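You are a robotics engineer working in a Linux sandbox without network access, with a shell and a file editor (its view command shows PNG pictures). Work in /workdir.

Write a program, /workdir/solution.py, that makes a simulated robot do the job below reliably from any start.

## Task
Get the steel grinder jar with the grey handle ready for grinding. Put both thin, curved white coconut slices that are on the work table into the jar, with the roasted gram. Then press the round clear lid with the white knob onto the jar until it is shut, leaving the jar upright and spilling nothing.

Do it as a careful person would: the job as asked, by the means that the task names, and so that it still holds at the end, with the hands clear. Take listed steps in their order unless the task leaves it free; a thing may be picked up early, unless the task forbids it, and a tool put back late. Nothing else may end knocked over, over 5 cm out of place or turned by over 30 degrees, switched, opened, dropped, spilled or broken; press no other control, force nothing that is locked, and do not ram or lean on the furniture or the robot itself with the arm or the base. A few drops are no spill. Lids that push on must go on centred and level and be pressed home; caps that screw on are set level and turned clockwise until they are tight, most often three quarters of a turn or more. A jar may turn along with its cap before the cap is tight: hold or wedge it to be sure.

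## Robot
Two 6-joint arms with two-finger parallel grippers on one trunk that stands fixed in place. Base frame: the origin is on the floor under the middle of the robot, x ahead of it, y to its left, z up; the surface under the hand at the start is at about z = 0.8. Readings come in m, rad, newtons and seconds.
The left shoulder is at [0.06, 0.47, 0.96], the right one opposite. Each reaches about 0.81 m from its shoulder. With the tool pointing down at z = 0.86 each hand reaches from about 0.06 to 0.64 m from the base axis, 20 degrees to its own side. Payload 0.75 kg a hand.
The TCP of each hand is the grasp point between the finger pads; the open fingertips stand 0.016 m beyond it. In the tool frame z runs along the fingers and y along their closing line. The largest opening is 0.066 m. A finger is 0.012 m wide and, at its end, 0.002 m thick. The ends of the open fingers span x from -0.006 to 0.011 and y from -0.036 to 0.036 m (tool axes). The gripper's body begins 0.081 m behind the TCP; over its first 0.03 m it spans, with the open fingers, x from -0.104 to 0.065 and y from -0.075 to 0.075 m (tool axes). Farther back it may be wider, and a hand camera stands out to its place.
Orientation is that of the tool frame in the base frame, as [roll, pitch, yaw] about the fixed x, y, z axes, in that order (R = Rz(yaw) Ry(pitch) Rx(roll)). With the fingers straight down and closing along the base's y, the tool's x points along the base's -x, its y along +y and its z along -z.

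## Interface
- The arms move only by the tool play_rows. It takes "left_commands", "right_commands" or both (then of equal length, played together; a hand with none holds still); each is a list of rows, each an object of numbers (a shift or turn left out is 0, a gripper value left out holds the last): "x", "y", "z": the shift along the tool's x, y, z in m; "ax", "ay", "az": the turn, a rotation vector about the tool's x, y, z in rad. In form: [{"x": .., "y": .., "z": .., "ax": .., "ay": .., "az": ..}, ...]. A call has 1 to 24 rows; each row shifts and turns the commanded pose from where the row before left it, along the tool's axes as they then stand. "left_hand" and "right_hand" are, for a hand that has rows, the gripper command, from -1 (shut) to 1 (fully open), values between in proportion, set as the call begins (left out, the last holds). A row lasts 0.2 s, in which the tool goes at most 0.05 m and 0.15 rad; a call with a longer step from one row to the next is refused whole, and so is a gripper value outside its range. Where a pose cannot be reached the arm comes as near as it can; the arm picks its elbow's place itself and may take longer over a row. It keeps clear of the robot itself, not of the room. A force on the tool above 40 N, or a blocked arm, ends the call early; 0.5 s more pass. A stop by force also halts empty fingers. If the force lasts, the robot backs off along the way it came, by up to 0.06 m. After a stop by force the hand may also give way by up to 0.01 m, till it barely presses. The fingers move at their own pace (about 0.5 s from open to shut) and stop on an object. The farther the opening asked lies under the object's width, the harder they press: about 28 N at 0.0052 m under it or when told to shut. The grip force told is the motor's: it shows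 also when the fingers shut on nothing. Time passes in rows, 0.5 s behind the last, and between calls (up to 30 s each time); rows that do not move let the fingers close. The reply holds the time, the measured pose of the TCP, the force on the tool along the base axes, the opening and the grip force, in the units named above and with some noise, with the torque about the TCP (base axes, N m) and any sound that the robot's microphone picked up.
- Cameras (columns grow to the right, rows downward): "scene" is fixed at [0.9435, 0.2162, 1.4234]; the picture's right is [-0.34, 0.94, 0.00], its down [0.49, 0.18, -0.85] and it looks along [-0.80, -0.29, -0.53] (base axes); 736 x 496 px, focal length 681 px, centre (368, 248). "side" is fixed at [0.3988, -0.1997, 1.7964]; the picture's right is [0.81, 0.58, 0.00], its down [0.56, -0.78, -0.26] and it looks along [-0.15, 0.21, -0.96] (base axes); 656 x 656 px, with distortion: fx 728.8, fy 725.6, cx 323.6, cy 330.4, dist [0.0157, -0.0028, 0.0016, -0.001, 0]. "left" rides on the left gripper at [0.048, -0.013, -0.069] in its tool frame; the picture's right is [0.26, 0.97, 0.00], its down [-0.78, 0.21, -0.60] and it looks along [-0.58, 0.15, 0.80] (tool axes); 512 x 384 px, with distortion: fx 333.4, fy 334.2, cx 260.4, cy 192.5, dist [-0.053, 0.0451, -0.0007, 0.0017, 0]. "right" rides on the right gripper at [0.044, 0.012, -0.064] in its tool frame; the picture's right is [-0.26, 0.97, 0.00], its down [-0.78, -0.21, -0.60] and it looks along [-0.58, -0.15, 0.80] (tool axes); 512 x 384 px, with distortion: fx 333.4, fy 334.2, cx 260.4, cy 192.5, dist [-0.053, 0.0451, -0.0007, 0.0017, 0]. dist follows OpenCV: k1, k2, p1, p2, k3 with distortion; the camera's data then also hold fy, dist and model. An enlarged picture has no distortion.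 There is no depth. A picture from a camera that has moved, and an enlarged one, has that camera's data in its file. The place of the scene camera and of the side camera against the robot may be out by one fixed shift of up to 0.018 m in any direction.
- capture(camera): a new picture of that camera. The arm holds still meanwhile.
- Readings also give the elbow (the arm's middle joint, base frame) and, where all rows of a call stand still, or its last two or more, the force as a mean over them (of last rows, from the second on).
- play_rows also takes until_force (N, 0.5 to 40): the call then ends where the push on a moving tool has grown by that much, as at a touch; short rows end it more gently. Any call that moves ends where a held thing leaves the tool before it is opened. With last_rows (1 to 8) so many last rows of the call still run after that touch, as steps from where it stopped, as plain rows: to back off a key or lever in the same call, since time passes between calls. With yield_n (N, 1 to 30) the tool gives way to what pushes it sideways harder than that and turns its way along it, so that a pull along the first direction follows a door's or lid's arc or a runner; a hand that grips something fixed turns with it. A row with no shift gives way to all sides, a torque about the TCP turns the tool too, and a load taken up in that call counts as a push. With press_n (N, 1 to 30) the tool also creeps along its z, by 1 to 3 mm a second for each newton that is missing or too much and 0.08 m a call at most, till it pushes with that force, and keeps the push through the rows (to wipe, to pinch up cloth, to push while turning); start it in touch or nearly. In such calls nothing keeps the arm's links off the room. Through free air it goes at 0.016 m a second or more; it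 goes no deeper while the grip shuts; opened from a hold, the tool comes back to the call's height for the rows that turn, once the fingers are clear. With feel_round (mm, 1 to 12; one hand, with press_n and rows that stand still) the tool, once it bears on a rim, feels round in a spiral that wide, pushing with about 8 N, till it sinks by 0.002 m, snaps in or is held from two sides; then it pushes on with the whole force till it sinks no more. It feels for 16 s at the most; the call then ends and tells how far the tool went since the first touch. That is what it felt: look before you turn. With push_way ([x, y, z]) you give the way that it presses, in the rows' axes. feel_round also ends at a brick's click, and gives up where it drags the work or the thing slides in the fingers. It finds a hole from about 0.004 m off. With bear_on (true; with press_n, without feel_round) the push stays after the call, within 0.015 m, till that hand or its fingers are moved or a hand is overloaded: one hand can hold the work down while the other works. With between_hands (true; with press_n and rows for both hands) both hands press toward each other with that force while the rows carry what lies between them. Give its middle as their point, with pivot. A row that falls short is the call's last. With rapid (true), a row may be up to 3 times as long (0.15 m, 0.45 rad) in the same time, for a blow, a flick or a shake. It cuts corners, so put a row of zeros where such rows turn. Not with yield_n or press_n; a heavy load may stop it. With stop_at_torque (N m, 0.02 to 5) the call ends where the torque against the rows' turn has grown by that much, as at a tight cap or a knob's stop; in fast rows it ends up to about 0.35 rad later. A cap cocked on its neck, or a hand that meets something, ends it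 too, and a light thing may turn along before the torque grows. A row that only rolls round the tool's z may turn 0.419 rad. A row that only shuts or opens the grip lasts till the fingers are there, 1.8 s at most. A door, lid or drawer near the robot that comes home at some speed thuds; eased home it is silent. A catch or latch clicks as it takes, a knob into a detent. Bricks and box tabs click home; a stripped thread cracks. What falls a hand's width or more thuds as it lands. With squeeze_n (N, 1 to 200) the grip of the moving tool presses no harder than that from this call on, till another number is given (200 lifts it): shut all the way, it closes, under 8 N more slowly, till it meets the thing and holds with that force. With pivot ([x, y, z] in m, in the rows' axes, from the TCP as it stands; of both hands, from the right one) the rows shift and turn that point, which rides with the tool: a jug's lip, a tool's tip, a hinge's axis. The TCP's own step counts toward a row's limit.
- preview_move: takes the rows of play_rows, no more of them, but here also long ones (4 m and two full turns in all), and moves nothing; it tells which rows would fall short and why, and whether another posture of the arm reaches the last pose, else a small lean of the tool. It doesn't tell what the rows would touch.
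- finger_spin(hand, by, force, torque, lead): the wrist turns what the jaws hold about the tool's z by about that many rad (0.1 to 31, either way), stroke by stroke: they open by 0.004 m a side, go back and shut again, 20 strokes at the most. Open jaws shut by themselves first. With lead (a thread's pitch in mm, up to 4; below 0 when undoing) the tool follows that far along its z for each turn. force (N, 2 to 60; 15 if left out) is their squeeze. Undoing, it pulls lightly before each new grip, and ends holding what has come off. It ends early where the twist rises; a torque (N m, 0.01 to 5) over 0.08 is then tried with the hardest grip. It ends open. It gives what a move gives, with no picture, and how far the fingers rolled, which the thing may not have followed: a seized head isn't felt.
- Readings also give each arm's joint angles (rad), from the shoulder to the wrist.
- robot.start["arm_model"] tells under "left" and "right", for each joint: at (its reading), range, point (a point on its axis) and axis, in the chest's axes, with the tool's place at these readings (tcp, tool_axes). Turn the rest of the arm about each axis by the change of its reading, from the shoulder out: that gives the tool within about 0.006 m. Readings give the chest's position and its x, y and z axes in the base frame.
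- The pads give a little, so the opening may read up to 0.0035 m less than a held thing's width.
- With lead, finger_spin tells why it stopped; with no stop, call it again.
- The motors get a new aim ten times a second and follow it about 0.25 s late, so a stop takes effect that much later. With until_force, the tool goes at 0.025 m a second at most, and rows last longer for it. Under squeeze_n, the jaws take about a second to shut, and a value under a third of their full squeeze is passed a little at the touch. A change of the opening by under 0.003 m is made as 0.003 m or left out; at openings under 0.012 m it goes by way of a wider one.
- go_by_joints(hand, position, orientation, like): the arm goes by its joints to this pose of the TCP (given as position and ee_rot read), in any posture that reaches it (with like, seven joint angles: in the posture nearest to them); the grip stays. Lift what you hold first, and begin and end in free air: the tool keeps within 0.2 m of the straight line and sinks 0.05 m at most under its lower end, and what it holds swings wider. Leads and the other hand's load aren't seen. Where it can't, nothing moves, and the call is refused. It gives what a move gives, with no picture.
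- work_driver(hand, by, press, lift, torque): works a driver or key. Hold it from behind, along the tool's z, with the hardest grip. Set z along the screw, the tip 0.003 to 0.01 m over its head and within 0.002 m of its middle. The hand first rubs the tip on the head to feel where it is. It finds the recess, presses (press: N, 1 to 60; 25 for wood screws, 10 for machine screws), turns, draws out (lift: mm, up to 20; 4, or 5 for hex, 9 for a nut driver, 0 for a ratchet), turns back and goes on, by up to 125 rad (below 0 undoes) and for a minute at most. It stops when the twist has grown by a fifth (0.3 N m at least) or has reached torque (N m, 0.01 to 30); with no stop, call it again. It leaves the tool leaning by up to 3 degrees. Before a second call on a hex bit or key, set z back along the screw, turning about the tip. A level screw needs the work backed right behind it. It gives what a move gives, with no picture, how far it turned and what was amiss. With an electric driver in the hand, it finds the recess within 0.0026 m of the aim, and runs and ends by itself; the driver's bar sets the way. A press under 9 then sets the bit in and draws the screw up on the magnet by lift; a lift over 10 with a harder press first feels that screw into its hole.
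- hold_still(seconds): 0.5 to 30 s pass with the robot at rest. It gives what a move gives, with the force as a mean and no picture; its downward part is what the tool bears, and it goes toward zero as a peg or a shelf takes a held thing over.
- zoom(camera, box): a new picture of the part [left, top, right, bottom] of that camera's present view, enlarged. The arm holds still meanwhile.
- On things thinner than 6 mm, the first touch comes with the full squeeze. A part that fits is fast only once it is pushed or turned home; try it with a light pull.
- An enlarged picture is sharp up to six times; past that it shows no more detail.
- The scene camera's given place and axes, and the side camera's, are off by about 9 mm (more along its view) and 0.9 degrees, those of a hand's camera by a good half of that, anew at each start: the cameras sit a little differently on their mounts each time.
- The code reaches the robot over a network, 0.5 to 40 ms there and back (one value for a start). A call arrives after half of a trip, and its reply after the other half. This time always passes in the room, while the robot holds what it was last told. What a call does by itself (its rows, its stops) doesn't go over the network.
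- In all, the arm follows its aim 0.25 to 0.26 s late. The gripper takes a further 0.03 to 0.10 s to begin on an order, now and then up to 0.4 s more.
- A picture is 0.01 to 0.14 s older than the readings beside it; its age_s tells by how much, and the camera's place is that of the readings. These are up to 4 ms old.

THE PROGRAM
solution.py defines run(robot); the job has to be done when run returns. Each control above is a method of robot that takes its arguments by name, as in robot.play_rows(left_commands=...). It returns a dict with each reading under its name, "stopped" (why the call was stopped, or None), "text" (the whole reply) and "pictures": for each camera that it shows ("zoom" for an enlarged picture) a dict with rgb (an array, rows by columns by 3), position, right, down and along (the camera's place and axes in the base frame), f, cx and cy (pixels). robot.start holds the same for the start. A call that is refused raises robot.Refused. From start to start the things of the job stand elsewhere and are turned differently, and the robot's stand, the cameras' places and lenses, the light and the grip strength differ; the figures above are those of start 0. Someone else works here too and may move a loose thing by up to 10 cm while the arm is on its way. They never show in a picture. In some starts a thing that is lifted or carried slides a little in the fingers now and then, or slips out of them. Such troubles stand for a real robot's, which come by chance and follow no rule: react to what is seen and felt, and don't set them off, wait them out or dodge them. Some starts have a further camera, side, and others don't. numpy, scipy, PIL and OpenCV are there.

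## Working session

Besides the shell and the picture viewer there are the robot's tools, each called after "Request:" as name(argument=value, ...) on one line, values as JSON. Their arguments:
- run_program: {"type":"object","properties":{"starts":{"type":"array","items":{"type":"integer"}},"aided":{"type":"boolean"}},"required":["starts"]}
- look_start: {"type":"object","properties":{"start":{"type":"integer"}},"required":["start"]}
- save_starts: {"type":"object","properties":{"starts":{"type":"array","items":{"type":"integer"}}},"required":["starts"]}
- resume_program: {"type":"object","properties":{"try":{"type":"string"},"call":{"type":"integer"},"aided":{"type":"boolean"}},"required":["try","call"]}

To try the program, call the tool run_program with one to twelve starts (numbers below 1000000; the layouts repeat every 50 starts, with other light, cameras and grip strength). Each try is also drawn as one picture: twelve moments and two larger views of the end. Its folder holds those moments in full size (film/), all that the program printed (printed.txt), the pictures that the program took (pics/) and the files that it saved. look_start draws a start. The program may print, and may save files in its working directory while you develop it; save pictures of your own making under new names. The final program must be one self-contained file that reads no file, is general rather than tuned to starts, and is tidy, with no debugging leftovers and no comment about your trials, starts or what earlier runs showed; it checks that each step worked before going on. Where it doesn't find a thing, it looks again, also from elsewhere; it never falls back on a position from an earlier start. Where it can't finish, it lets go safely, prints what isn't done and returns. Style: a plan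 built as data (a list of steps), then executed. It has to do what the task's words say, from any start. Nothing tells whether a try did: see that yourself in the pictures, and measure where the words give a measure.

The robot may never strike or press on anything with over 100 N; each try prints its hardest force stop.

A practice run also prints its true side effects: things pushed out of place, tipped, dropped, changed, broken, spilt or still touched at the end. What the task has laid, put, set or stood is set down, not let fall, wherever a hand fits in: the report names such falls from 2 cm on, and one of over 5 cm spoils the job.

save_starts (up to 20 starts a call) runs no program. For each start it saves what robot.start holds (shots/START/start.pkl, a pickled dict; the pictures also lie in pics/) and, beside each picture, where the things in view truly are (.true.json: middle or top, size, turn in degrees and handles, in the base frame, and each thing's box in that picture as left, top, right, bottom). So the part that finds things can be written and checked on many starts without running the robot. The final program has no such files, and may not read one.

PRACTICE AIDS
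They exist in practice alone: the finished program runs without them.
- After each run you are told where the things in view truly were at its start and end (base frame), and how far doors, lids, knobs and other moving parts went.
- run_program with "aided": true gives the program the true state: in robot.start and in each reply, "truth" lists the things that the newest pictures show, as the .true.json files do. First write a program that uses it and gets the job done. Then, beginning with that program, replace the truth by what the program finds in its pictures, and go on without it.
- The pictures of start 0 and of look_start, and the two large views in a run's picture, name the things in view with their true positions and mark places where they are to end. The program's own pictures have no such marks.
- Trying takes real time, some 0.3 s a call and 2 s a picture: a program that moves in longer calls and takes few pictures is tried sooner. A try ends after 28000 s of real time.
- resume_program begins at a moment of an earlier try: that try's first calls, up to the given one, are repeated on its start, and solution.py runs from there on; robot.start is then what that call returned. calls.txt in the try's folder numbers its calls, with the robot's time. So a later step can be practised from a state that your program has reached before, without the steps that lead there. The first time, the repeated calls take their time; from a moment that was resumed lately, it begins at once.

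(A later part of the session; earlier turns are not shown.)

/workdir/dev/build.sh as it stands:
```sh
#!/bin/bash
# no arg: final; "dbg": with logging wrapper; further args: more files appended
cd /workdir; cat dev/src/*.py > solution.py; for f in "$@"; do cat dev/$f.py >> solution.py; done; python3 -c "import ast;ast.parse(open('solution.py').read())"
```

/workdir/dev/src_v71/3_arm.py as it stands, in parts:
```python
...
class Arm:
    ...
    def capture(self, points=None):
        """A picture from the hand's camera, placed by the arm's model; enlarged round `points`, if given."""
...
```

View /workdir/dev/a.png

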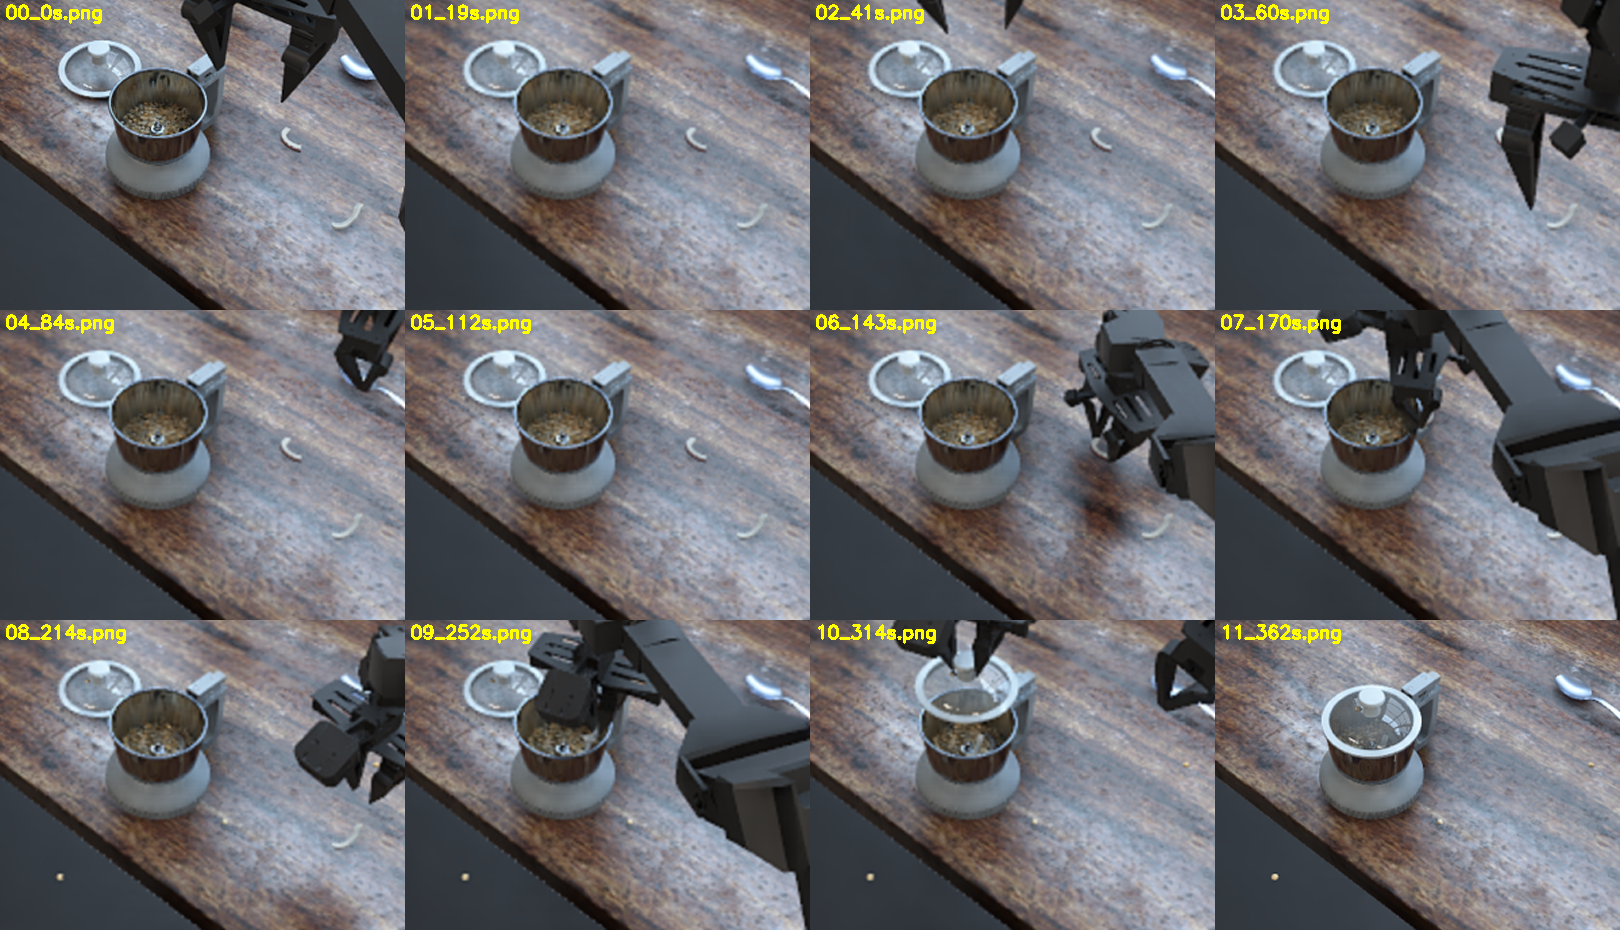

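```bash
cd /workdir; cat runs/084_start108/printed.txt; grep -n -i "stop" runs/084_start108/calls.txt | head; awk '{print $1,$2,$4,$5,$6,$7,$8}' runs/084_start108/calls.txt | sed -n 45,135p | tr '\n' ';' | cut -c1-3000; echo; ls runs/084_start108/film; cat dev/src/3_arm.py
```

```text
put the first slice into the jar: the right arm was stopped in row 4 (right hand): the force on the tool passed its limit at 40 N (the readings are from after the stop); the commanded pose is now the measured one
put the first slice into the jar: the right arm was stopped in row 4 (right hand): the held thing left the tool; the commanded pose is now the measured one
Done: both slices are in the jar and its lid is shut.
45 123.8 play_rows    ;46 124.9 play_rows    ;47 124.9 capture    ;48 125.2 zoom    ;49 127.3 play_rows    ;50 129.4 play_rows    ;51 129.4 capture    ;52 130.7 play_rows    ;53 132.1 play_rows    ;54 133.6 play_rows    ;55 134.5 play_rows    ;56 135.4 play_rows    ;57 136.4 play_rows    ;58 137.3 play_rows    ;59 138.8 play_rows    ;60 140.3 play_rows    ;61 141.8 play_rows    ;62 144.2 play_rows    ;63 146.7 play_rows    ;64 152.0 play_rows    ;65 153.5 play_rows    ;66 158.3 play_rows    ;67 158.3 capture    ;68 161.1 play_rows    ;69 161.1 capture    ;70 166.7 play_rows    ;71 169.8 play_rows    ;72 169.9 capture    ;73 172.8 play_rows    ;74 172.8 capture    ;75 178.4 play_rows    ;76 178.4 capture    ;77 184.0 play_rows    ;78 189.3 play_rows    ;79 192.6 play_rows    ;80 192.6 capture    ;81 198.2 play_rows    ;82 202.1 play_rows    ;83 203.8 play_rows    ;84 209.0 play_rows    ;85 209.0 capture    ;86 211.8 play_rows    ;87 211.8 capture    ;88 217.3 play_rows    ;89 220.5 play_rows    ;90 220.5 capture    ;91 223.5 play_rows    ;92 223.5 capture    ;93 229.1 play_rows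    ;94 229.1 capture    ;95 234.7 play_rows    ;96 240.0 play_rows    ;97 243.3 play_rows    ;98 243.3 capture    ;99 248.9 play_rows    ;100 252.8 play_rows    ;101 259.7 play_rows    ;102 261.2 play_rows    ;103 261.2 capture    ;104 263.2 play_rows    ;105 268.6 play_rows    ;106 269.3 play_rows    ;107 270.4 play_rows    ;108 270.4 capture    ;109 270.6 zoom    ;110 272.8 play_rows    ;111 274.7 play_rows    ;112 274.7 capture    ;113 276.1 play_rows    ;114 277.0 play_rows    ;115 277.9 play_rows    ;116 278.8 play_rows    ;117 279.8 play_rows    ;118 280.7 play_rows    ;119 281.6 play_rows    ;120 282.6 play_rows    ;121 283.7 play_rows    ;122 285.2 play_rows    ;123 287.7 play_rows    ;124 289.2 play_rows    ;125 290.3 play_rows    ;126 293.5 play_rows    ;127 295.0 play_rows    ;128 296.5 play_rows    ;129 298.2 play_rows    ;130 300.4 play_rows    ;131 302.5 play_rows    ;132 307.8 play_rows    ;133 309.3 play_rows    ;134 314.1 play_rows    ;135 314.1 capture    ;

00_0s.png
01_36s.png
02_61s.png
03_99s.png
04_158s.png
05_202s.png
06_289s.png
07_366s.png
08_508s.png
09_702s.png
10_781s.png
11_877s.png
# -------------------------------------------------------------------------------------- arms

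class Arm:
    """One arm: its model, the errors of its readings, and its moves in the table's frame."""

    # How far each error may be off: joint zeros, joint sag, the arm's foot, the camera's mount.
    ERROR_SPREAD = np.repeat([0.04, 0.03, 0.006, 0.008, 0.0005, 0.01], [6, 6, 3, 3, 3, 3])
    MOVING = [0, 1, 3, 4, 5, 6]

    def __init__(self, robot, name):
        self.robot, self.name = robot, name
        model = robot.start["arm_model"][name]
        chest = frame(np.array(robot.start["chest axes"]).T, robot.start["chest position"])
        self.rest, self.limits, points, axes = (np.array(model[key])[self.MOVING]
                                                for key in ("at", "range", "point", "axis"))
        self.points, self.axes = place(chest, points), axes @ chest[:3, :3].T
        self.axes /= np.linalg.norm(self.axes, axis=1, keepdims=True)
        self.tool = chest @ frame(turn(turn_of(np.array(model["tool_axes"]).T)), model["tcp"])
        self.shoulder = self.points[1]
        self.side = np.sign(self.shoulder[1])
        self.errors = np.zeros(len(self.ERROR_SPREAD))
        self.touch_up = np.eye(4)       # what the newest picture adds to the model
        self.slack = np.zeros(6)        # where each joint stands in its dead band, from -1 to 1
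        self.lead = np.zeros(6)         # of the command over the joints, when the hand was last free
        self.joints = self.rest
        self.load = None                # the thing in the fingers
        self.snapped = False            # whether a snap was heard since this was last cleared
        self.note(robot.start)
        self.command = self.read_pose
        self.finder = View(robot.start["pictures"][name], OPEN)     # serves to aim enlarged pictures
        self.told_mount = self.mount = np.linalg.inv(self.read_pose) @ self.finder.pose

    def chain(self, joints):
        """The tool's pose as it would be read at these joint angles, and its Jacobian."""
        moved, axes, points = np.eye(4), [], []
        for axis, point, angle in zip(self.axes, self.points, joints - self.rest):
            axes.append(moved[:3, :3] @ axis)
            points.append(place(moved, point))
            moved = moved @ nudge(np.r_[0.0, 0.0, 0.0, axis * angle], point)
        pose = moved @ self.tool
        return pose, np.c_[np.cross(axes, pose[:3, 3] - points), axes].T

    def modelled(self, joints, errors):
        """Where the tool truly is at these joint readings, given the arm's errors."""
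        load = -self.chain(joints)[1][2]
        bent = self.chain(joints + errors[:6] + errors[6:12] * load)[0]
        return nudge(errors[12:18], self.shoulder) @ bent

    def camera_mount(self, errors):
        return nudge(errors[18:], FINGERTIP) @ self.mount

    def true_pose(self, joints):
        return self.touch_up @ self.modelled(joints, self.errors)

    def solve(self, pose, pose_at, joints):
        """The joint angles near `joints` at which pose_at gives this pose."""
        for _ in range(40):
            miss = gap(pose_at(joints), pose)
            if np.abs(miss).max() < 1e-5:
                break
            step = np.linalg.lstsq(self.chain(joints)[1], miss, rcond=1e-3)[0]
            joints = joints + step * min(1.0, 0.5 / np.abs(step[:5]).max())
        return joints

    def read_joints(self, pose, near):
        return self.solve(pose, lambda joints: self.chain(joints)[0], near)

    def wrist(self, pose):
        """The wrist's place at this tool pose, from the shoulder."""
        return place(pose, WRIST) - self.shoulder

    def twist(self, pose):
        """Roughly the last joint's angle at this pose."""
        return np.angle((pose[1, 1] - 1j * pose[0, 1]) / (self.wrist(pose)[:2] @ [1, 1j]))

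    def raised(self, pose, height):
        """The pose so much higher, and drawn toward the shoulder if it would be out of reach."""
        wrist = self.wrist(pose) + UP * height
        share = np.sqrt(max((WRIST_REACH - 0.002) ** 2 - wrist[2] ** 2, 0.0)) / np.linalg.norm(wrist[:2])
        return shifted(pose, np.r_[wrist[:2] * min(share - 1, 0.0), height])

    def way_up(self, pose):
        """Poses that lead from this one up to cruising height."""
        climb = max(self.cruise - place(pose, WRIST)[2], 0)
        return [self.raised(pose, height) for height in np.linspace(0, climb, 7)]

    def joints_for(self, pose):
        """The joint readings that put the tool truly at this pose, or None if it is out of reach."""
        wrist = self.wrist(pose)
        if np.linalg.norm(wrist) > WRIST_REACH + 0.005 or np.linalg.norm(wrist[:2]) < 0.15:
            return None
        seed = np.array([np.arctan2(wrist[1], wrist[0]) * self.axes[0, 2], 0.2, 1.3, 0.0, 1.5, 0.0])
        joints = self.solve(pose, self.true_pose, seed)
        joints[5] = (joints[5] + np.pi) % (2 * np.pi) - np.pi
        within = (joints > self.limits[:, 0] + 0.1).all() and (joints < self.limits[:, 1] - 0.1).all()
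        exact = np.abs(gap(self.true_pose(joints), pose)).max() < 1e-3
        return joints if within and exact and joints[4] > 0.3 else None

    @property
    def pose(self):
        return self.true_pose(self.joints)

    @property
    def cruise(self):
        """The wrist's height for going from place to place; a load is carried no higher than it has to be."""
        return CRUISE if self.load is None else min(CRUISE, OVER_THE_JAR + self.load.points[:, 2].max() - WRIST[2])

    @property
    def aim(self):
        """The joint angles that are commanded."""
        return self.read_joints(self.command, self.joints)

    def note(self, reply):
        """Takes over the readings of a reply."""
        self.read_pose = frame(Rotation.from_euler("xyz", reply[self.name + "_ee_rot"]).as_matrix(),
                               reply[self.name + "_position"])
        self.joints = self.read_joints(self.read_pose, np.array(reply[self.name + "_joint angles"])[self.MOVING])
        self.opening = reply[self.name + "_gripper_width"]
        self.squeeze = reply[self.name + "_finger_force"]
        self.force = np.array(reply.get(self.name + "_mean force", reply[self.name + "_wrist_force"]))
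        self.listen(reply)

    def listen(self, reply):
        self.snapped |= any("heard" in line and "snap" in line for line in reply["text"].splitlines())

    def play(self, poses, **options):
        """Leads the commanded pose through these poses, a row for each."""
        for first in range(0, len(poses), 24):
            way = [self.command] + poses[first:first + 24]
            steps = [gap(np.eye(4), np.linalg.inv(start) @ end) for start, end in zip(way, way[1:])]
            rows = [dict(zip(("x", "y", "z", "ax", "ay", "az"), step.tolist())) for step in steps]
            reply = self.robot.play_rows(**{self.name + "_commands": rows}, **options)
            self.command = way[-1]
            self.note(reply)
            if reply["stopped"]:
                self.command, self.slack = self.read_pose, np.zeros(6)
                raise Trouble(f"the {self.name} arm was {reply['stopped']}")

    def drive(self, joints, pace):
        """Goes toward these joint readings with the wrist on a straight line, `pace` m a row at most.

        A joint that has to turn back is first led through its dead band.
        """
        before = self.joints
        way = joints - before
        take_up = np.where(np.abs(way) > 0.0008, np.sign(way) - self.slack, 0.0) * DEAD_BAND / 2
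        start, end = self.command, self.chain(self.aim + way + take_up)[0]
        roll = (way + take_up)[5] * np.sign(self.axes[5] @ self.tool[:3, 2])
        swing = turn_of(end[:3, :3] @ turn(-UP * roll) @ start[:3, :3].T)
        wrists = place(start, WRIST), place(end, WRIST)
        angle = np.linalg.norm(swing) + abs(roll)
        length = np.linalg.norm(wrists[1] - wrists[0]) + np.linalg.norm(swing) * abs(WRIST[2])
        count = int(1.6 * max(length / pace, angle / min(0.14, 5 * pace))) + 1
        poses = []
        for share in (1 - np.cos(np.pi * np.arange(1, count + 1) / count)) / 2:
            rotation = turn(swing * share) @ start[:3, :3] @ turn(UP * roll * share)
            poses.append(frame(rotation, wrists[0] + share * (wrists[1] - wrists[0]) - rotation @ WRIST))
        self.play(poses + [end])
        moved = self.joints - before
        self.slack = np.where(np.abs(moved) > 0.003, np.sign(moved),
                              np.clip(self.slack + 2 * (way + take_up - moved) / DEAD_BAND, -1, 1))

    def move(self, pose, pace=0.045, within=None):
        """Goes to a true pose; with `within`, corrects until it is that near."""
        joints = self.joints_for(pose)
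        if joints is None:
            raise Trouble(f"the {self.name} arm cannot reach {pose[:3, 3].round(3)}")
        for _ in range(6):
            self.drive(joints, pace)
            miss = gap(self.pose, pose)
            if within is None or max(np.linalg.norm(miss[:3]), 0.1 * np.linalg.norm(miss[3:])) < within:
                break

    def lower(self, pose, step=0.003):
        """Goes straight down toward a pose until it is there or blocked; tells how much is left."""
        stalls, free = 0, True
        while (left := self.pose[2, 3] - pose[2, 3]) > step / 4 and stalls < 3:
            if free:
                self.lead = self.aim - self.joints - self.slack * DEAD_BAND / 3
            way = min(left, max(step, left - 4 * step))
            self.move(shifted(pose, UP * (left - way)), 0.012)
            gone = left - (self.pose[2, 3] - pose[2, 3])
            stalls = stalls + 1 if gone < 0.0004 else 0
            free = free and gone > 0.8 * way
        return left

    def ease(self):
        """Takes off nearly all of the push that has built up in lowering."""
        start, end = self.aim, self.joints + self.lead
        count = 4 + int(np.abs(end - start).sum() / 0.07)
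        self.play([self.chain(joints)[0] for joints in np.linspace(start, end, count)[1:]])
        self.slack = np.zeros(6)

    def touch_down(self, pose):
        """Lowers the hand toward a pose and leaves it resting lightly on what it meets; tells how much is left."""
        left = self.lower(pose)
        self.ease()
        deeper = 0.0
        for _ in range(6):
            self.play([shifted(self.command, -UP * deeper)] * 5)
            if abs(self.force[2] - LIGHT_PUSH) < 2:
                break
            deeper = np.clip((LIGHT_PUSH - self.force[2]) / 1100, -0.003, 0.005)
        return left

    def rise(self):
        """Goes up to cruising height."""
        if place(self.pose, WRIST)[2] < self.cruise - 0.01:
            way = self.way_up(self.pose)
            self.move(way[2], 0.015)
            self.move(way[-1], 0.025)

    def travel(self, pose):
        """Goes at cruising height to the top of the way down to a pose."""
        self.rise()
        self.move(self.way_up(pose)[-1], 0.045 if self.load is None else 0.03)

    def park(self):
        pose = hand_pose([0.26, self.side * 0.5, 1.08], 0.0)
        if np.abs(gap(self.pose, pose)).max() > 0.05:
            self.travel(pose)

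    def grip(self, opening, squeeze=FULL_SQUEEZE):
        self.play([self.command] * 5, squeeze_n=squeeze, **{self.name + "_hand": 2 * opening / OPEN - 1})

    def capture(self, points=None):
        """A picture from the hand's camera, placed by the arm's model; enlarged round `points`, if given."""
        if points is None:
            reply = self.robot.capture(camera=self.name)
        else:
            self.finder.pose = self.pose @ self.camera_mount(self.errors)
            pixels, size = self.finder.pixels(points), np.array(self.finder.clear.shape[::-1])
            corners = np.r_[np.clip(pixels.min(0), 0, size - 80), np.clip(pixels.max(0), 80, size)]
            reply = self.robot.zoom(camera=self.name, box=corners.round().astype(int).tolist())
        self.listen(reply)
        view = View(reply["pictures"][self.name if points is None else "zoom"], self.opening)
        view.joints = self.read_joints(view.pose @ np.linalg.inv(self.told_mount), self.joints)
        self.locate(view)
        return view

    def locate(self, view):
        view.hand = self.modelled(view.joints, self.errors)
        view.pose = view.hand @ self.camera_mount(self.errors)
```

```bash
cd /workdir; cat > solution.py <<'EOF'
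def run(robot):
    print(robot.start["text"][:1500])
    r = robot.capture(camera="right")
    r = robot.capture(camera="scene")
    for t in r.get("truth", []): print(t)
EOF
```

```text
(no output)
```

Request:
resume_program(try="084_start108", call=58, aided=true)

```text
start 108: the program ran to its end; ended at 137 s after 2 calls; force stops 0; side effects: none; picture: runs/085_start108/film.png
truly, at the start (base frame, m): coconut slice middle [0.425, -0.105, 0.803], turned -178.0 degrees; grinder jar middle [0.35, -0.005, 0.856], turned -175.0 degrees; coconut slice middle [0.513, -0.165, 0.803], turned 75.0 degrees; lid latch middle [0.423, 0.0, 0.904], slid to 0.0 (shut 0.0, open 0.009); jar spindle middle [0.327, -0.007, 0.831], turned to -0.0 degrees (shut 0.0, open 360.0); grinder jar lid middle [0.44, 0.15, 0.823], turned -90.0 degrees
truly, at the end (base frame, m): coconut slice middle [0.425, -0.105, 0.803], turned -178.0 degrees; grinder jar middle [0.35, -0.005, 0.856], turned -175.0 degrees; coconut slice middle [0.513, -0.165, 0.803], turned 75.0 degrees; lid latch middle [0.423, 0.0, 0.904], slid to 0.0 (shut 0.0, open 0.009); jar spindle middle [0.327, -0.007, 0.831], turned to -0.0 degrees (shut 0.0, open 360.0); grinder jar lid middle [0.44, 0.15, 0.823], turned -90.0 degrees; tablespoon middle [0.671, -0.195, 0.809], turned -101.0 degrees; dough ball middle [0.605, -0.46, 0.816]; measuring cup middle [0.75, -0.37, 0.817], turned -98.0 degrees; small steel plate middle [0.625, -0.5, 0.809], turned -90.0 degrees
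truly, parts that move: lid latch slides from 0 (shut) to 9 (open) mm: 0 at the start, 0 to 0 on the way, 0 at the end; jar spindle turns from 0 (shut) to 360 (open) degrees: -0 at the start, -0 to -0 on the way, -0 at the end; pulse button slides from 0 (shut) to 4 (open) mm: -0 at the start, -0 to -0 on the way, -0 at the end; speed dial turns from 0 (shut) to 135 (open) degrees: 0 at the start, 0 to 0 on the way, 0 at the end
t: 137.3
left_position: [0.2657, 0.2172, 1.1202]
left_ee_rot: [-3.13, 0.361, 1.84]
left_wrist_force: [-2.1, 2.4, 0.6]
left_ft_torque: [0.13, 0.08, 0.02]
left_gripper_width: 0.0659
left_finger_force: 0.1
left_joint angles: [0.771, -0.304, 0.0, 1.731, 0.192, 1.408, -0.536]
left_elbow: [0.036, 0.493, 1.2639]
right_position: [0.4359, -0.1009, 0.8155]
right_ee_rot: [-3.107, 0.012, 3.12]
right_wrist_force: [6.0, 5.0, 15.0]
right_ft_torque: [-0.51, 0.58, 0.03]
right_gripper_width: 0.0207
right_finger_force: 0.1
right_joint angles: [0.789, 0.782, 0.0, 1.187, -0.035, 1.19, 0.822]
right_elbow: [0.239, -0.2898, 1.131]
right joints allow a turn about the tool's z of: [2.094, -3.84]
chest position: [-0.0005, -0.0001, 0.9599]
chest axes: [[1.0, 0.0, 0.0004], [0.0, 1.0, 0.0001], [-0.0004, -0.0001, 1.0]]
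{'name': 'coconut slice', 'centre': [0.425, -0.105, 0.803], 'size': [0.052, 0.018, 0.01], 'yaw': -178.0, 'tilt': 34, 'foot_top_z': [0.793, 0.812]}
{'name': 'grinder jar', 'centre': [0.35, -0.005, 0.856], 'size': [0.177, 0.131, 0.112], 'yaw': -175.0, 'tilt': 0, 'foot_top_z': [0.8, 0.912], 'handles': [[0.43, 0.001, 0.855]]}
{'name': 'coconut slice', 'centre': [0.513, -0.165, 0.803], 'size': [0.043, 0.024, 0.005], 'yaw': 75.0, 'tilt': 8, 'foot_top_z': [0.797, 0.808]}
{'name': 'lid latch', 'centre': [0.423, 0.0, 0.904], 'handles': [[0.438, 0.002, 0.903]], 'moves': 'slides', 'axis': [-1.0, -0.08, 0.0], 'now': 0.0, 'shut_open': [0.0, 0.009]}
{'name': 'jar spindle', 'centre': [0.327, -0.007, 0.831], 'moves': 'turns', 'axis': [0.0, 0.0, 1.0], 'pivot': [0.327, -0.007, 0.8], 'now': -0.0, 'shut_open': [0.0, 360.0]}
{'name': 'grinder jar lid', 'centre': [0.44, 0.15, 0.823], 'size': [0.119, 0.119, 0.047], 'yaw': -90.0, 'tilt': 0, 'foot_top_z': [0.8, 0.847], 'handles': [[0.44, 0.15, 0.838]]}
{'name': 'tablespoon', 'centre': [0.671, -0.195, 0.809], 'size': [0.19, 0.04, 0.018], 'yaw': -101.0, 'tilt': 0, 'foot_top_z': [0.8, 0.818]}
{'name': 'dough ball', 'centre': [0.605, -0.46, 0.816], 'corners': [[0.618, -0.46, 0.813], [0.608, -0.447, 0.815], [0.591, -0.458, 0.816], [0.602, -0.475, 0.818]], 'top_z': 0.828}
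{'name': 'measuring cup', 'centre': [0.75, -0.37, 0.817], 'size': [0.129, 0.058, 0.035], 'yaw': -98.0, 'tilt': 0, 'foot_top_z': [0.8, 0.835]}
{'name': 'small steel plate', 'centre': [0.625, -0.5, 0.809], 'size': [0.17, 0.166, 0.019], 'yaw': -90.0, 'tilt': 0, 'foot_top_z': [0.8, 0.819]}
```

```bash
cd /workdir; dev/build.sh; ls runs/085*/pics | tail -5; cat runs/085*/printed.txt | cut -c1-400
```

```text
079_right.json
079_right.png
080_scene.json
080_scene.png
t: 137.3
left_position: [0.2657, 0.2172, 1.1202]
left_ee_rot: [-3.13, 0.361, 1.84]
left_wrist_force: [-2.1, 2.4, 0.6]
left_ft_torque: [0.13, 0.08, 0.02]
left_gripper_width: 0.0659
left_finger_force: 0.1
left_joint angles: [0.771, -0.304, 0.0, 1.731, 0.192, 1.408, -0.536]
left_elbow: [0.036, 0.493, 1.2639]
right_position: [0.4359, -0.1009, 0.8155]
right_ee_rot: [-3.107, 0.012, 3.12]
right_wrist_force: [6.0, 5.0, 15.0]
right_ft_torque: [-0.51, 0.58, 0.03]
right_gripper_width: 0.0207
right_finger_force: 0.1
right_joint angles: [0.789, 0.782, 0.0, 1.187, -0.035, 1.19, 0.822]
right_elbow: [0.239, -0.2898, 1.131]
right joints allow a turn about the tool's z of: [2.094, -3.84]
chest position: [-0.0005, -0.0001, 0.9599]
chest axes: [[1.0, 0.0, 0.0004], [0.0, 1.0, 0.0001], [-0.0004, -0.0001, 1.0]]
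{'name': 'coconut slice', 'centre': [0.425, -0.105, 0.803], 'size': [0.052, 0.018, 0.01], 'yaw': -178.0, 'tilt': 34, 'foot_top_z': [0.793, 0.812]}
{'name': 'grinder jar', 'centre': [0.35, -0.005, 0.856], 'size': [0.177, 0.131, 0.112], 'yaw': -175.0, 'tilt': 0, 'foot_top_z': [0.8, 0.912], 'handles': [[0.43, 0.001, 0.855]]}
{'name': 'coconut slice', 'centre': [0.513, -0.165, 0.803], 'size': [0.043, 0.024, 0.005], 'yaw': 75.0, 'tilt': 8, 'foot_top_z': [0.797, 0.808]}
{'name': 'lid latch', 'centre': [0.423, 0.0, 0.904], 'handles': [[0.438, 0.002, 0.903]], 'moves': 'slides', 'axis': [-1.0, -0.08, 0.0], 'now': 0.0, 'shut_open': [0.0, 0.009]}
{'name': 'jar spindle', 'centre': [0.327, -0.007, 0.831], 'moves': 'turns', 'axis': [0.0, 0.0, 1.0], 'pivot': [0.327, -0.007, 0.8], 'now': -0.0, 'shut_open': [0.0, 360.0]}
{'name': 'grinder jar lid', 'centre': [0.44, 0.15, 0.823], 'size': [0.119, 0.119, 0.047], 'yaw': -90.0, 'tilt': 0, 'foot_top_z': [0.8, 0.847], 'handles': [[0.44, 0.15, 0.838]]}
{'name': 'tablespoon', 'centre': [0.671, -0.195, 0.809], 'size': [0.19, 0.04, 0.018], 'yaw': -101.0, 'tilt': 0, 'foot_top_z': [0.8, 0.818]}
{'name': 'dough ball', 'centre': [0.605, -0.46, 0.816], 'corners': [[0.618, -0.46, 0.813], [0.608, -0.447, 0.815], [0.591, -0.458, 0.816], [0.602, -0.475, 0.818]], 'top_z': 0.828}
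{'name': 'measuring cup', 'centre': [0.75, -0.37, 0.817], 'size': [0.129, 0.058, 0.035], 'yaw': -98.0, 'tilt': 0, 'foot_top_z': [0.8, 0.835]}
{'name': 'small steel plate', 'centre': [0.625, -0.5, 0.809], 'size': [0.17, 0.166, 0.019], 'yaw': -90.0, 'tilt': 0, 'foot_top_z': [0.8, 0.819]}
```

```bash
cd /workdir; cat dev/lg.sh; ls runs/079_start44 runs/083_start1; grep -h -o "no longer where it was\|has been moved\|does not stay put" runs/0[5-8]*/printed.txt | sort | uniq -c; grep -l "no longer where it was\|has been moved\|does not stay put" runs/0[4-8]*/printed.txt; cat dev/dbg.py | head -80
```

```text
#!/bin/bash
# lg.sh RUN FROM TO : log lines between two calls
awk -v a=$2 -v b=$3 '{n=substr($2,2)+0} n>=a&&n<=b' /workdir/runs/$1/log.txt | grep -v " look \|  fit " | sed "s/\['stops so far.*//" | cut -c1-150
runs/079_start44:
calls.txt
film
film.png
log.txt
pics
printed.txt
solution.py
views.pkl

runs/083_start1:
calls.txt
film
film.png
log.txt
pics
printed.txt
res.jsonl
solution.py
views.pkl
      1 has been moved
      4 no longer where it was
runs/051_start5/printed.txt
runs/051_start7/printed.txt
runs/051_start8/printed.txt


# ==== dev wrapper
import pickle, time
np.set_printoptions(linewidth=200, suppress=True, precision=4)
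_LOG=open('log.txt','w'); _V=[]; _ST={'truth':None,'last':{},'t':0}
def _log(*a): print('%6.1f #%d'%(_ST['t'],_ST.get('n',0)),*a,file=_LOG,flush=True)
def _slim(v): return dict(v.__dict__,rgb=v.rgb.astype('u1'))
def _mm(x): return (np.asarray(x)*1e3).round(1)
def _wrap(cls,name,post):
    f=getattr(cls,name) if cls else globals()[name]
    def g(*a,**k):
        t=time.process_time()
        try: r=f(*a,**k)
        except Trouble as e: _log('!!',name,e); raise
        post(r,time.process_time()-t,*a,**k); return r
    if cls: setattr(cls,name,g)
    else: globals()[name]=g
def _truth(rep):
    for t in rep.get('truth') or []:
        if t['name'] in('coconut slice','jar spindle','grinder jar lid'):
            k=t['name']+str(t.get('size',[0])[0] if t['name']=='coconut slice' else ''); c=np.array(t['centre']); o=_ST['last'].get(k)
            if o is None or np.abs(o[0]-c).max()>0.0009 or o[1]!=t.get('tilt'):
                _ST['last'][k]=(c,t.get('tilt')); _log('      truth',k,c,t.get('tilt'),t.get('yaw'))
def _note(r,dt,arm,rep):
    _ST['t']=rep['t']; ex=[l for l in rep['text'].split('\n') if not l.startswith(('left','right','chest','t:','stops so far','stopped'))]
    _log('    ',arm.name[0],_mm(arm.pose[:3,3]),'F',arm.force,'w',arm.opening,'g',rep[arm.name+'_finger_force'],rep.get('stopped') or '',ex or ''); _truth(rep)
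_wrap(Arm,'note',_note)
def _look(v,dt,job,arm,points=None):
    v.truth=dict(_ST['last']); _V.append(_slim(v)); _log('look',len(_V)-1,arm.name,'' if points is None else 'zoom %.1f'%(v.lens[0,0]/333),'touch',_mm(gap(arm.modelled(arm.joints,arm.errors),arm.pose)))
_wrap(Job,'look',_look)

_wrap(Job,'calibrate',lambda r,dt,job:(_V.extend(map(_slim,r)),_log('calib %.1fs'%dt,'edge',_mm(job.table.near_edge))))
_wrap(Job,'survey',lambda r,dt,job:_log('survey %.1fs'%dt,'jar',_mm(job.jar[:2,3]),round(np.degrees(np.arctan2(job.jar[1,0],job.jar[0,0]))),'lid',_mm(job.lid[:3,3]),[(_mm(a.middle[:2]).tolist(),_mm([a.radius,a.length,a.width]).tolist(),round(a.merit,2)) for a in job.slices]))
_wrap(Job,'choose_pick',lambda r,dt,job,*a:_log('pick none') if r[0] is None else _log('pick %.1fs'%dt,'open',r[1].opening,r[0].name,_mm(r[1].pose[:3,3]),'pitch',round(np.degrees(r[1].pitch)),'roll',round(np.degrees(r[1].pose[2,1])),'twist %.1f cost %.1f'%(r[0].twist(r[1].pose),r[1].cost)))
_wrap(Job,'bring_lid',lambda r,dt,job,arm,*a:_log('bring %.1fs'%dt,r))
_wrap(Job,'carry',lambda r,dt,job,arm,p:_log('carried',_mm(place(p,FINGERTIP)-job.jar[:3,3]),'pitch',round(-np.degrees(np.arcsin(p[2,0]))),'roll',round(np.degrees(p[2,1])),'twist %.1f'%arm.twist(p)))
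_wrap(Job,'lay_slice',lambda r,dt,job,arm,c,d,*a:_log('laid',_mm(d.pose[:3,3]-job.jar[:3,3]),'cost %.1f'%d.cost,'crossing %.1f'%c.cost))
_wrap(Job,'lift',lambda r,dt,job,arm,*a:_log('lifted',arm.opening))
_wrap(Job,'check_jar',lambda r,dt,job,*a:_log('jar',r,_mm(job.jar[:2,3])))
_wrap(Job,'count_slices',lambda r,dt,job:_log('count',r))
_wrap(Job,'held_lid',lambda r,dt,job,arm:_log('held lid',_mm(r[:3,3]-job.jar[:3,3]),np.degrees(r[:2,2]).round(2),'in hand',_mm(job.lid_in_hand[:3,3]),np.degrees(job.lid_in_hand[:2,2]).round(2)))
_wrap(Job,'press',lambda r,dt,job,arm:_log('pressed',job.snapped,arm.force))
_wrap(Job,'seat_lid',lambda r,dt,job,arm:_log('seated',r))
_wrap(Job,'push_slice',lambda r,dt,job,*a:_log('pushed'))
_wrap(Job,'pinch',lambda r,dt,job,arm,*a:_log('shut on',arm.opening,arm.squeeze))
_wrap(Arm,'touch_down',lambda r,dt,arm,p:_log('touched',_mm(gap(p,arm.pose)[:3]),arm.force[2]))
_wrap(Job,'set_down',lambda r,dt,job,arm:_log('set down'))
_wrap(Arm,'lower',lambda r,dt,arm,p,*a:_log('lowered',_mm(gap(p,arm.pose))))
_wrap(None,'shows_slice',lambda r,dt,*a:_log('shows',r))
_wrap(None,'fit_band',lambda r,dt,v,b,p,free=2,*a:_log('  fit',len(v),'jar' if b is JAR_RIM else 'lid',free,None if r is None else (_mm(r[:3,3]),np.degrees(r[:2,2]).round(2))))
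_sij=slices_in_jar
def slices_in_jar(view,jar):
    n=_sij(view,jar); view.jar=jar
    t=sum(1 for k,(c,_) in _ST['last'].items() if k.startswith('coconut') and apart(c,jar[:3,3])<0.055 and 0.85<c[2]<0.9)
    view.count=t if _ST['last'] else None
    _V[-1].update(jar=jar,count=view.count)
    _log('in jar: seen',n,'true',view.count,'WRONG' if _ST['last'] and n!=t else '')
    return t if _ST['last'] and _TRUE_COUNT else n
PLAN=[replace(s,act=getattr(Job,s.act.__name__ if s.act.__name__!='g' else 'survey')) for s in PLAN]
_TRUE_COUNT=False; _KEEP=True
_run=run
_REPLAY=None   # (run, call)
class _Proxy:
    def __init__(self,robot):
        self._r=robot; self.Refused=robot.Refused; self.start=robot.start; self.queue=[]
        if _REPLAY:
            D=pickle.load(open(f'/workdir/runs/{_REPLAY[0]}/replies.pkl','rb')); self.start=D[0]; self.queue=D[1:_REPLAY[1]+1]
        self.rec=[self.start]
    def __getattr__(self,name):
        def call(**k):
            r=self.queue.pop(0) if self.queue else getattr(self._r,name)(**k)
            self.rec.append(r if _KEEP else None); _ST['n']=len(self.rec)-1
            if name in('capture','zoom'): _truth(r)
            return r
        return call
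def run(robot):
    robot=_Proxy(robot); t0=time.time()
    try: _run(robot)
    finally:
```

```bash
cd /workdir; python3 - <<'EOF'
import glob,re,numpy as np
pat=re.compile(r'#(\d+)\s+([lr]) \[([^\]]*)\] F \[([^\]]*)\]')
seqs=[]; other=[]
for f in glob.glob('runs/07[79]_*/log.txt')+glob.glob('runs/08[03]_*/log.txt'):
    L=open(f).read().split('\n'); hist=[]
    for i,l in enumerate(L):
        m=pat.search(l)
        if m: hist.append((float(m[3].split()[2]),np.array(m[4].split(),float),'stopped' in l))
        if ' lowered ' in l:
            nxt=' '.join(L[i+1:i+16]); kind='td' if ' touched ' in nxt else 'other'
            (seqs if kind=='td' else other).append(hist[-7:])
print(len(seqs),len(other))
# per touch-down: Fz and norm on the last four steps
for k in (-6,-5,-4,-3,-2,-1):
    fz=np.array([s[k][1][2] for s in seqs]); n=np.array([np.linalg.norm(s[k][1]) for s in seqs]); dz=np.array([s[k-1][0]-s[k][0] for s in seqs])
    print(k,'Fz',np.percentile(fz,[1,10,50,90,99]).round(1),'norm',np.percentile(n,[50,90,99,100]).round(1),'dz',np.percentile(dz,[10,50,90]).round(1))
for s in sorted(seqs,key=lambda s:-np.linalg.norm(s[-1][1]))[:8]: print([(z,F.round().tolist()) for z,F,_ in s[-5:]])
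# Fz on free steps
free=[b[1][2] for s in seqs+other for a,b,c in zip(s,s[1:],s[2:]) if b[0]-c[0]>1.0]
print(len(free),np.percentile(free,[50,90,99,100]))
EOF
grep -c "passed its limit" runs/0[78]*/log.txt | grep -v ":0"
```

```text
309 171
-6 Fz [0.5 3.5 5.6 6.7 7.5] norm [ 6.9 11.1 22.9 26.4] dz [ 2.1  3.3 58.9]
-5 Fz [ 0.4  3.8  5.5  6.8 11.6] norm [ 6.7 10.6 22.6 25.6] dz [ 1.8  3.  17.1]
-4 Fz [ 2.   4.3  7.6 12.4 16.8] norm [10.4 15.9 23.1 25.7] dz [0.7 1.9 3.8]
-3 Fz [ 0.7  4.9 10.4 16.2 19.9] norm [13.7 18.9 24.9 29.7] dz [0.  0.1 2.9]
-2 Fz [-0.4  5.1 12.9 19.  23.3] norm [15.8 22.1 28.4 36.1] dz [-0.1  0.   2.5]
-1 Fz [ 2.4  6.9 14.6 21.6 28.7] norm [17.5 23.7 34.9 37.2] dz [-0.1  0.   1.1]
[(816.7, [3.0, 3.0, 7.0]), (815.7, [4.0, 6.0, 15.0]), (815.8, [3.0, 3.0, 18.0]), (815.7, [-8.0, -11.0, 34.0]), (815.6, [-10.0, -11.0, 34.0])]
[(816.9, [1.0, 2.0, 6.0]), (815.3, [-7.0, -5.0, 4.0]), (815.3, [-13.0, -9.0, 10.0]), (815.3, [2.0, 0.0, 21.0]), (815.3, [-15.0, -16.0, 29.0])]
[(817.1, [-2.0, -0.0, 5.0]), (815.7, [0.0, -2.0, 13.0]), (815.5, [-2.0, -3.0, 23.0]), (815.7, [-14.0, -15.0, 20.0]), (815.7, [-16.0, -16.0, 27.0])]
[(818.6, [3.0, 3.0, 6.0]), (817.0, [-10.0, -6.0, 11.0]), (816.9, [-10.0, -7.0, 18.0]), (816.8, [-10.0, -11.0, 26.0]), (816.8, [-19.0, -14.0, 25.0])]
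[(815.6, [-8.0, -3.0, 17.0]), (815.2, [-10.0, -2.0, 24.0]), (815.1, [-17.0, -7.0, 17.0]), (815.1, [-12.0, -2.0, 22.0]), (814.9, [-10.0, 2.0, 33.0])]
[(816.4, [-8.0, -4.0, 4.0]), (815.7, [-11.0, -7.0, 8.0]), (815.6, [-8.0, -7.0, 16.0]), (815.5, [-13.0, -11.0, 23.0]), (815.5, [-10.0, -12.0, 28.0])]
[(820.6, [-4.0, -3.0, 4.0]), (817.0, [1.0, -0.0, 7.0]), (816.9, [3.0, -2.0, 18.0]), (816.9, [-4.0, -7.0, 21.0]), (816.7, [-17.0, -15.0, 22.0])]
[(815.7, [-15.0, -15.0, 6.0]), (815.3, [-13.0, -13.0, 11.0]), (815.3, [-8.0, -11.0, 16.0]), (815.2, [-9.0, -14.0, 23.0]), (815.2, [-12.0, -16.0, 22.0])]
1480 [5.5 6.6 7.4 8.4]
runs/077_start16/log.txt:3
runs/077_start44/log.txt:3
runs/083_start16/log.txt:5
```

```bash
cd /workdir; python3 - <<'EOF'
import glob,re,numpy as np
pat=re.compile(r'#(\d+)\s+([lr]) \[([^\]]*)\] F \[([^\]]*)\]')
n=0
for f in sorted(glob.glob('runs/079_*/log.txt')+glob.glob('runs/049_*/log.txt')):
    L=open(f).read().split('\n'); hist=[]
    for i,l in enumerate(L):
        m=pat.search(l)
        if m: hist.append((float(m[3].split()[2]),round(float(m[4].split()[2]))))
        if ' lowered ' in l:
            s=[x for x in L[i+1:i+14] if ' seated ' in x]
            if s: print(f.split('/')[1],hist[-8:],s[0].split()[-1])
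EOF
sed -n 1,123p dev/src/1_head.py | grep -n "PUSH\|SQUEEZE\|DEAD" 
```

```text
049_start16 [(952.0, 5), (950.2, 6), (947.9, 4), (945.7, 3), (944.7, 0), (944.7, 4), (944.6, 5), (944.3, 5)] True
049_start2 [(985.7, 4), (964.8, 4), (954.3, 3), (948.9, 2), (946.4, 2), (946.6, 4), (946.5, -4), (944.7, -3)] True
049_start21 [(953.8, 0), (951.1, 2), (948.3, 5), (947.3, -2), (946.4, 0), (945.6, 5), (943.6, 3), (943.2, 1)] True
049_start24 [(962.4, -8), (955.2, 3), (954.6, -2), (955.2, 3), (950.8, 1), (948.1, 3), (948.0, -3), (942.7, -1)] True
049_start25 [(954.0, 4), (953.6, 4), (951.6, 4), (947.4, 3), (945.4, -1), (944.1, 4), (943.9, 3), (942.1, -3)] True
049_start28 [(985.5, 5), (963.9, 6), (955.5, 5), (950.9, 6), (948.3, 6), (947.6, 5), (944.7, 2), (943.0, 7)] True
049_start4 [(957.3, -3), (955.3, 6), (951.8, 1), (949.6, 4), (945.5, 6), (945.5, -7), (945.6, -3), (945.3, -3)] True
079_start2 [(955.8, 4), (955.8, 2), (949.8, 3), (947.3, 1), (946.0, 4), (945.9, -5), (946.9, -4), (946.6, -3)] False
079_start2 [(955.5, -9), (954.7, 3), (952.3, 0), (953.1, -6), (951.9, 7), (950.7, 3), (946.3, -4), (944.4, 1)] True
079_start21 [(963.8, 3), (957.2, 4), (954.9, 7), (952.4, 6), (948.2, 6), (946.6, 6), (945.4, 6), (943.4, 3)] True
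079_start24 [(955.6, -8), (948.7, 3), (948.1, 2), (947.7, 4), (947.5, 3), (946.1, 4), (943.5, -1), (942.4, 1)] True
079_start26 [(954.6, 1), (954.8, -6), (956.2, -6), (953.0, 5), (950.0, -5), (949.1, 4), (946.7, 6), (944.1, 4)] True
079_start30 [(963.5, -5), (955.2, 0), (950.8, 3), (948.4, 4), (947.9, -5), (947.6, 2), (947.0, 0), (944.1, 7)] True
079_start37 [(957.0, 3), (956.1, 3), (952.5, 3), (947.8, 2), (946.6, -6), (945.7, -5), (947.8, -6), (944.7, 0)] True
079_start43 [(967.3, 6), (964.7, 6), (956.1, 7), (951.7, 2), (948.5, -2), (947.4, -5), (946.5, 2), (944.7, 2)] True
079_start44 [(1001.9, -8), (982.4, 4), (966.4, 4), (964.4, 6), (953.6, 6), (945.6, 1), (945.5, 2), (943.0, 0)] True
38:FULL_SQUEEZE = 200
39:LIGHT_PUSH = 5.0        # keeps the fingertips on the table and still lets them slide
42:DEAD_BAND = np.array([0.003, 0.032, 0.008, 0.003, 0.009, 0.003])    # of each joint's friction
```

```bash
cd /workdir; for r in 077_start16 077_start44 083_start16; do echo == $r; grep -n "passed its limit" runs/$r/log.txt | cut -c1-130 | head -5; n=$(grep -n "passed its limit" runs/$r/log.txt | head -1 | cut -d: -f1); sed -n "$((n-14)),$((n))p" runs/$r/log.txt | grep -v truth | cut -c1-120; done
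```

```text
== 077_start16
93: 182.8 #84      r [ 362.9 -277.5  817.2] F [2.7 2.8 4.4] w 0.0649 g 0.1 stopped in row 3 (right hand): the force on the tool pa
94: 182.8 #84 !! lower the right arm was stopped in row 3 (right hand): the force on the tool passed its limit at 40 N (the readin
95: 182.8 #84 !! touch_down the right arm was stopped in row 3 (right hand): the force on the tool passed its limit at 40 N (the r
 165.3 #70 look -1 right  touch [ 0.1  0.4  0.6 -0.4  0.5 -0.1]
 167.1 #71      r [ 258.  -287.4 1002.4] F [10.1  9.3  4.3] w 0.066 g 0.1  
 167.1 #72 look -1 right  touch [ 0.5  0.5  0.9  0.3 -0.9 -0.2]
 171.1 #73      r [ 360.5 -277.8  988.7] F [-11.3  -5.8  -2.9] w 0.066 g 0.1  
 172.8 #74      r [ 366.4 -274.2  907.2] F [3.8 0.4 5.5] w 0.066 g 0.1  
 174.8 #75      r [ 362.2 -275.9  846.2] F [2.7 2.  6.1] w 0.066 g 0.1  
 174.8 #76 look -1 right  touch [-0.3  0.8  1.6  0.4 -1.1  0.2]
 176.2 #77      r [ 362.7 -274.9  826.3] F [2.4 2.3 6.1] w 0.066 g 0.0  
 177.1 #78      r [ 363.3 -277.3  824. ] F [3.2 1.8 7.2] w 0.066 g 0.0  
 178.0 #79      r [ 362.  -278.2  820. ] F [-7.3 -5.1  3.7] w 0.066 g 0.1  
 178.9 #80      r [ 362.4 -277.4  817.3] F [-14.   -6.9   7.1] w 0.0656 g 0.1  
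 179.8 #81      r [ 363.1 -277.4  816.9] F [-3.3 -4.  19.6] w 0.0649 g 0.1  
 180.8 #82      r [ 363.2 -277.5  816.9] F [-7.5 -6.  27.8] w 0.0649 g 0.1  
 181.7 #83      r [ 363.2 -277.7  816.9] F [-6.4 -6.6 29. ] w 0.0647 g 0.0  
 182.8 #84      r [ 362.9 -277.5  817.2] F [2.7 2.8 4.4] w 0.0649 g 0.1 stopped in row 3 (right hand): the force on the 
== 077_start44
672: 923.3 #559      r [ 370.7 -339.   816.8] F [-2.2 -0.2  5.6] w 0.066 g 0.0 stopped in row 2 (right hand): the force on the too
673: 923.3 #559 !! lower the right arm was stopped in row 2 (right hand): the force on the tool passed its limit at 40 N (the read
674: 923.3 #559 !! touch_down the right arm was stopped in row 2 (right hand): the force on the tool passed its limit at 40 N (the
 903.2 #545      r [ 260.2 -339.6 1003.4] F [10.3  6.6  1.9] w 0.066 g 0.0  
 903.2 #546 look -1 right  touch [-0.3  1.1  0.8  1.5 -0.4  0.7]
 908.9 #547      r [ 351.6 -341.4  990.9] F [-11.1  -1.8  -2.2] w 0.066 g 0.0  
 911.2 #548      r [ 369.1 -341.4  989.7] F [-11.4  -4.4  -2.6] w 0.066 g 0.0  
 912.9 #549      r [ 371.1 -338.7  906.2] F [ 0.3 -0.3  5.3] w 0.066 g 0.1  
 914.8 #550      r [ 370.8 -337.3  845.2] F [2.1 1.3 6.3] w 0.066 g 0.1  
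 914.8 #551 look -1 right  touch [-0.4  1.1  1.8  0.6  1.   0.6]
 916.4 #552      r [ 369.8 -340.   826.6] F [3.1 1.1 6.8] w 0.066 g 0.1  
 917.3 #553      r [ 370.2 -340.2  823.2] F [2.  0.2 5.7] w 0.066 g 0.1  
 918.2 #554      r [ 369.6 -338.4  820. ] F [-4.7 -2.7  4. ] w 0.066 g 0.0  
 919.2 #555      r [ 370.5 -339.3  818.4] F [ 2.5 -0.7  6.6] w 0.066 g 0.0  
 920.1 #556      r [ 370.5 -338.9  816.8] F [-13.5  -4.3   9.5] w 0.0654 g 0.1  
 921.0 #557      r [ 371.  -338.9  816.8] F [ 3.5 -0.7 19. ] w 0.066 g 0.0  
 922.3 #558      r [ 371.  -339.   816.4] F [-18.   -7.9  33.7] w 0.066 g 0.0  
 923.3 #559      r [ 370.7 -339.   816.8] F [-2.2 -0.2  5.6] w 0.066 g 0.0 stopped in row 2 (right hand): the force on t
== 083_start16
164: 314.9 #142      r [ 491.2 -115.   815.2] F [ 1.5 -0.4  3.2] w 0.0222 g 0.0 stopped in row 5 (right hand): the force on the to
165: 314.9 #142 !! lower the right arm was stopped in row 5 (right hand): the force on the tool passed its limit at 40 N (the read
166: 314.9 #142 !! touch_down the right arm was stopped in row 5 (right hand): the force on the tool passed its limit at 40 N (the
167: 314.9 #142 !! pinch the right arm was stopped in row 5 (right hand): the force on the tool passed its limit at 40 N (the read
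168: 314.9 #142 trouble the right arm was stopped in row 5 (right hand): the force on the tool passed its limit at 40 N (the readi
 298.8 #130   fit 2 jar 2 (array([274.8,  55.8, 800. ]), array([0., 0.]))
 298.8 #130 jar True [274.8  55.8]
 301.0 #131      r [ 491.  -114.9  902.8] F [2.  3.3 5.2] w 0.0222 g 0.0  
 302.7 #132      r [ 491.8 -114.7  844. ] F [4.6 4.8 5.1] w 0.0222 g 0.0  
 302.7 #133 look -1 right  touch [-2.  -0.5  0.3 -0.4  0.4  0.6]
 302.7 #133 shows True
 304.1 #134      r [ 490.8 -115.3  826.4] F [4.1 5.  5. ] w 0.0222 g 0.1  
 305.0 #135      r [ 491.1 -115.5  821.8] F [-15.2 -11.8   2.3] w 0.0222 g 0.0  
 306.1 #136      r [ 493.1 -114.9  819.9] F [-13.7  -9.8   2.2] w 0.0222 g 0.1  
 307.4 #137      r [ 493.  -116.2  815.7] F [19.4 15.7 -3.5] w 0.0222 g 0.1  
 309.0 #138      r [ 491.4 -115.8  815.9] F [2.6 2.  3. ] w 0.0222 g 0.1  
 310.5 #139      r [ 491.7 -115.5  815.4] F [-11.6  -9.4  16. ] w 0.0218 g 0.1  
 312.0 #140      r [ 491.6 -115.6  815.3] F [ 9.6  7.4 12.8] w 0.0218 g 0.0  
 313.6 #141      r [ 491.8 -115.1  815.2] F [ 3.   1.4 24.5] w 0.0229 g 1.1  
 314.9 #142      r [ 491.2 -115.   815.2] F [ 1.5 -0.4  3.2] w 0.0222 g 0.0 stopped in row 5 (right hand): the force on 
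```

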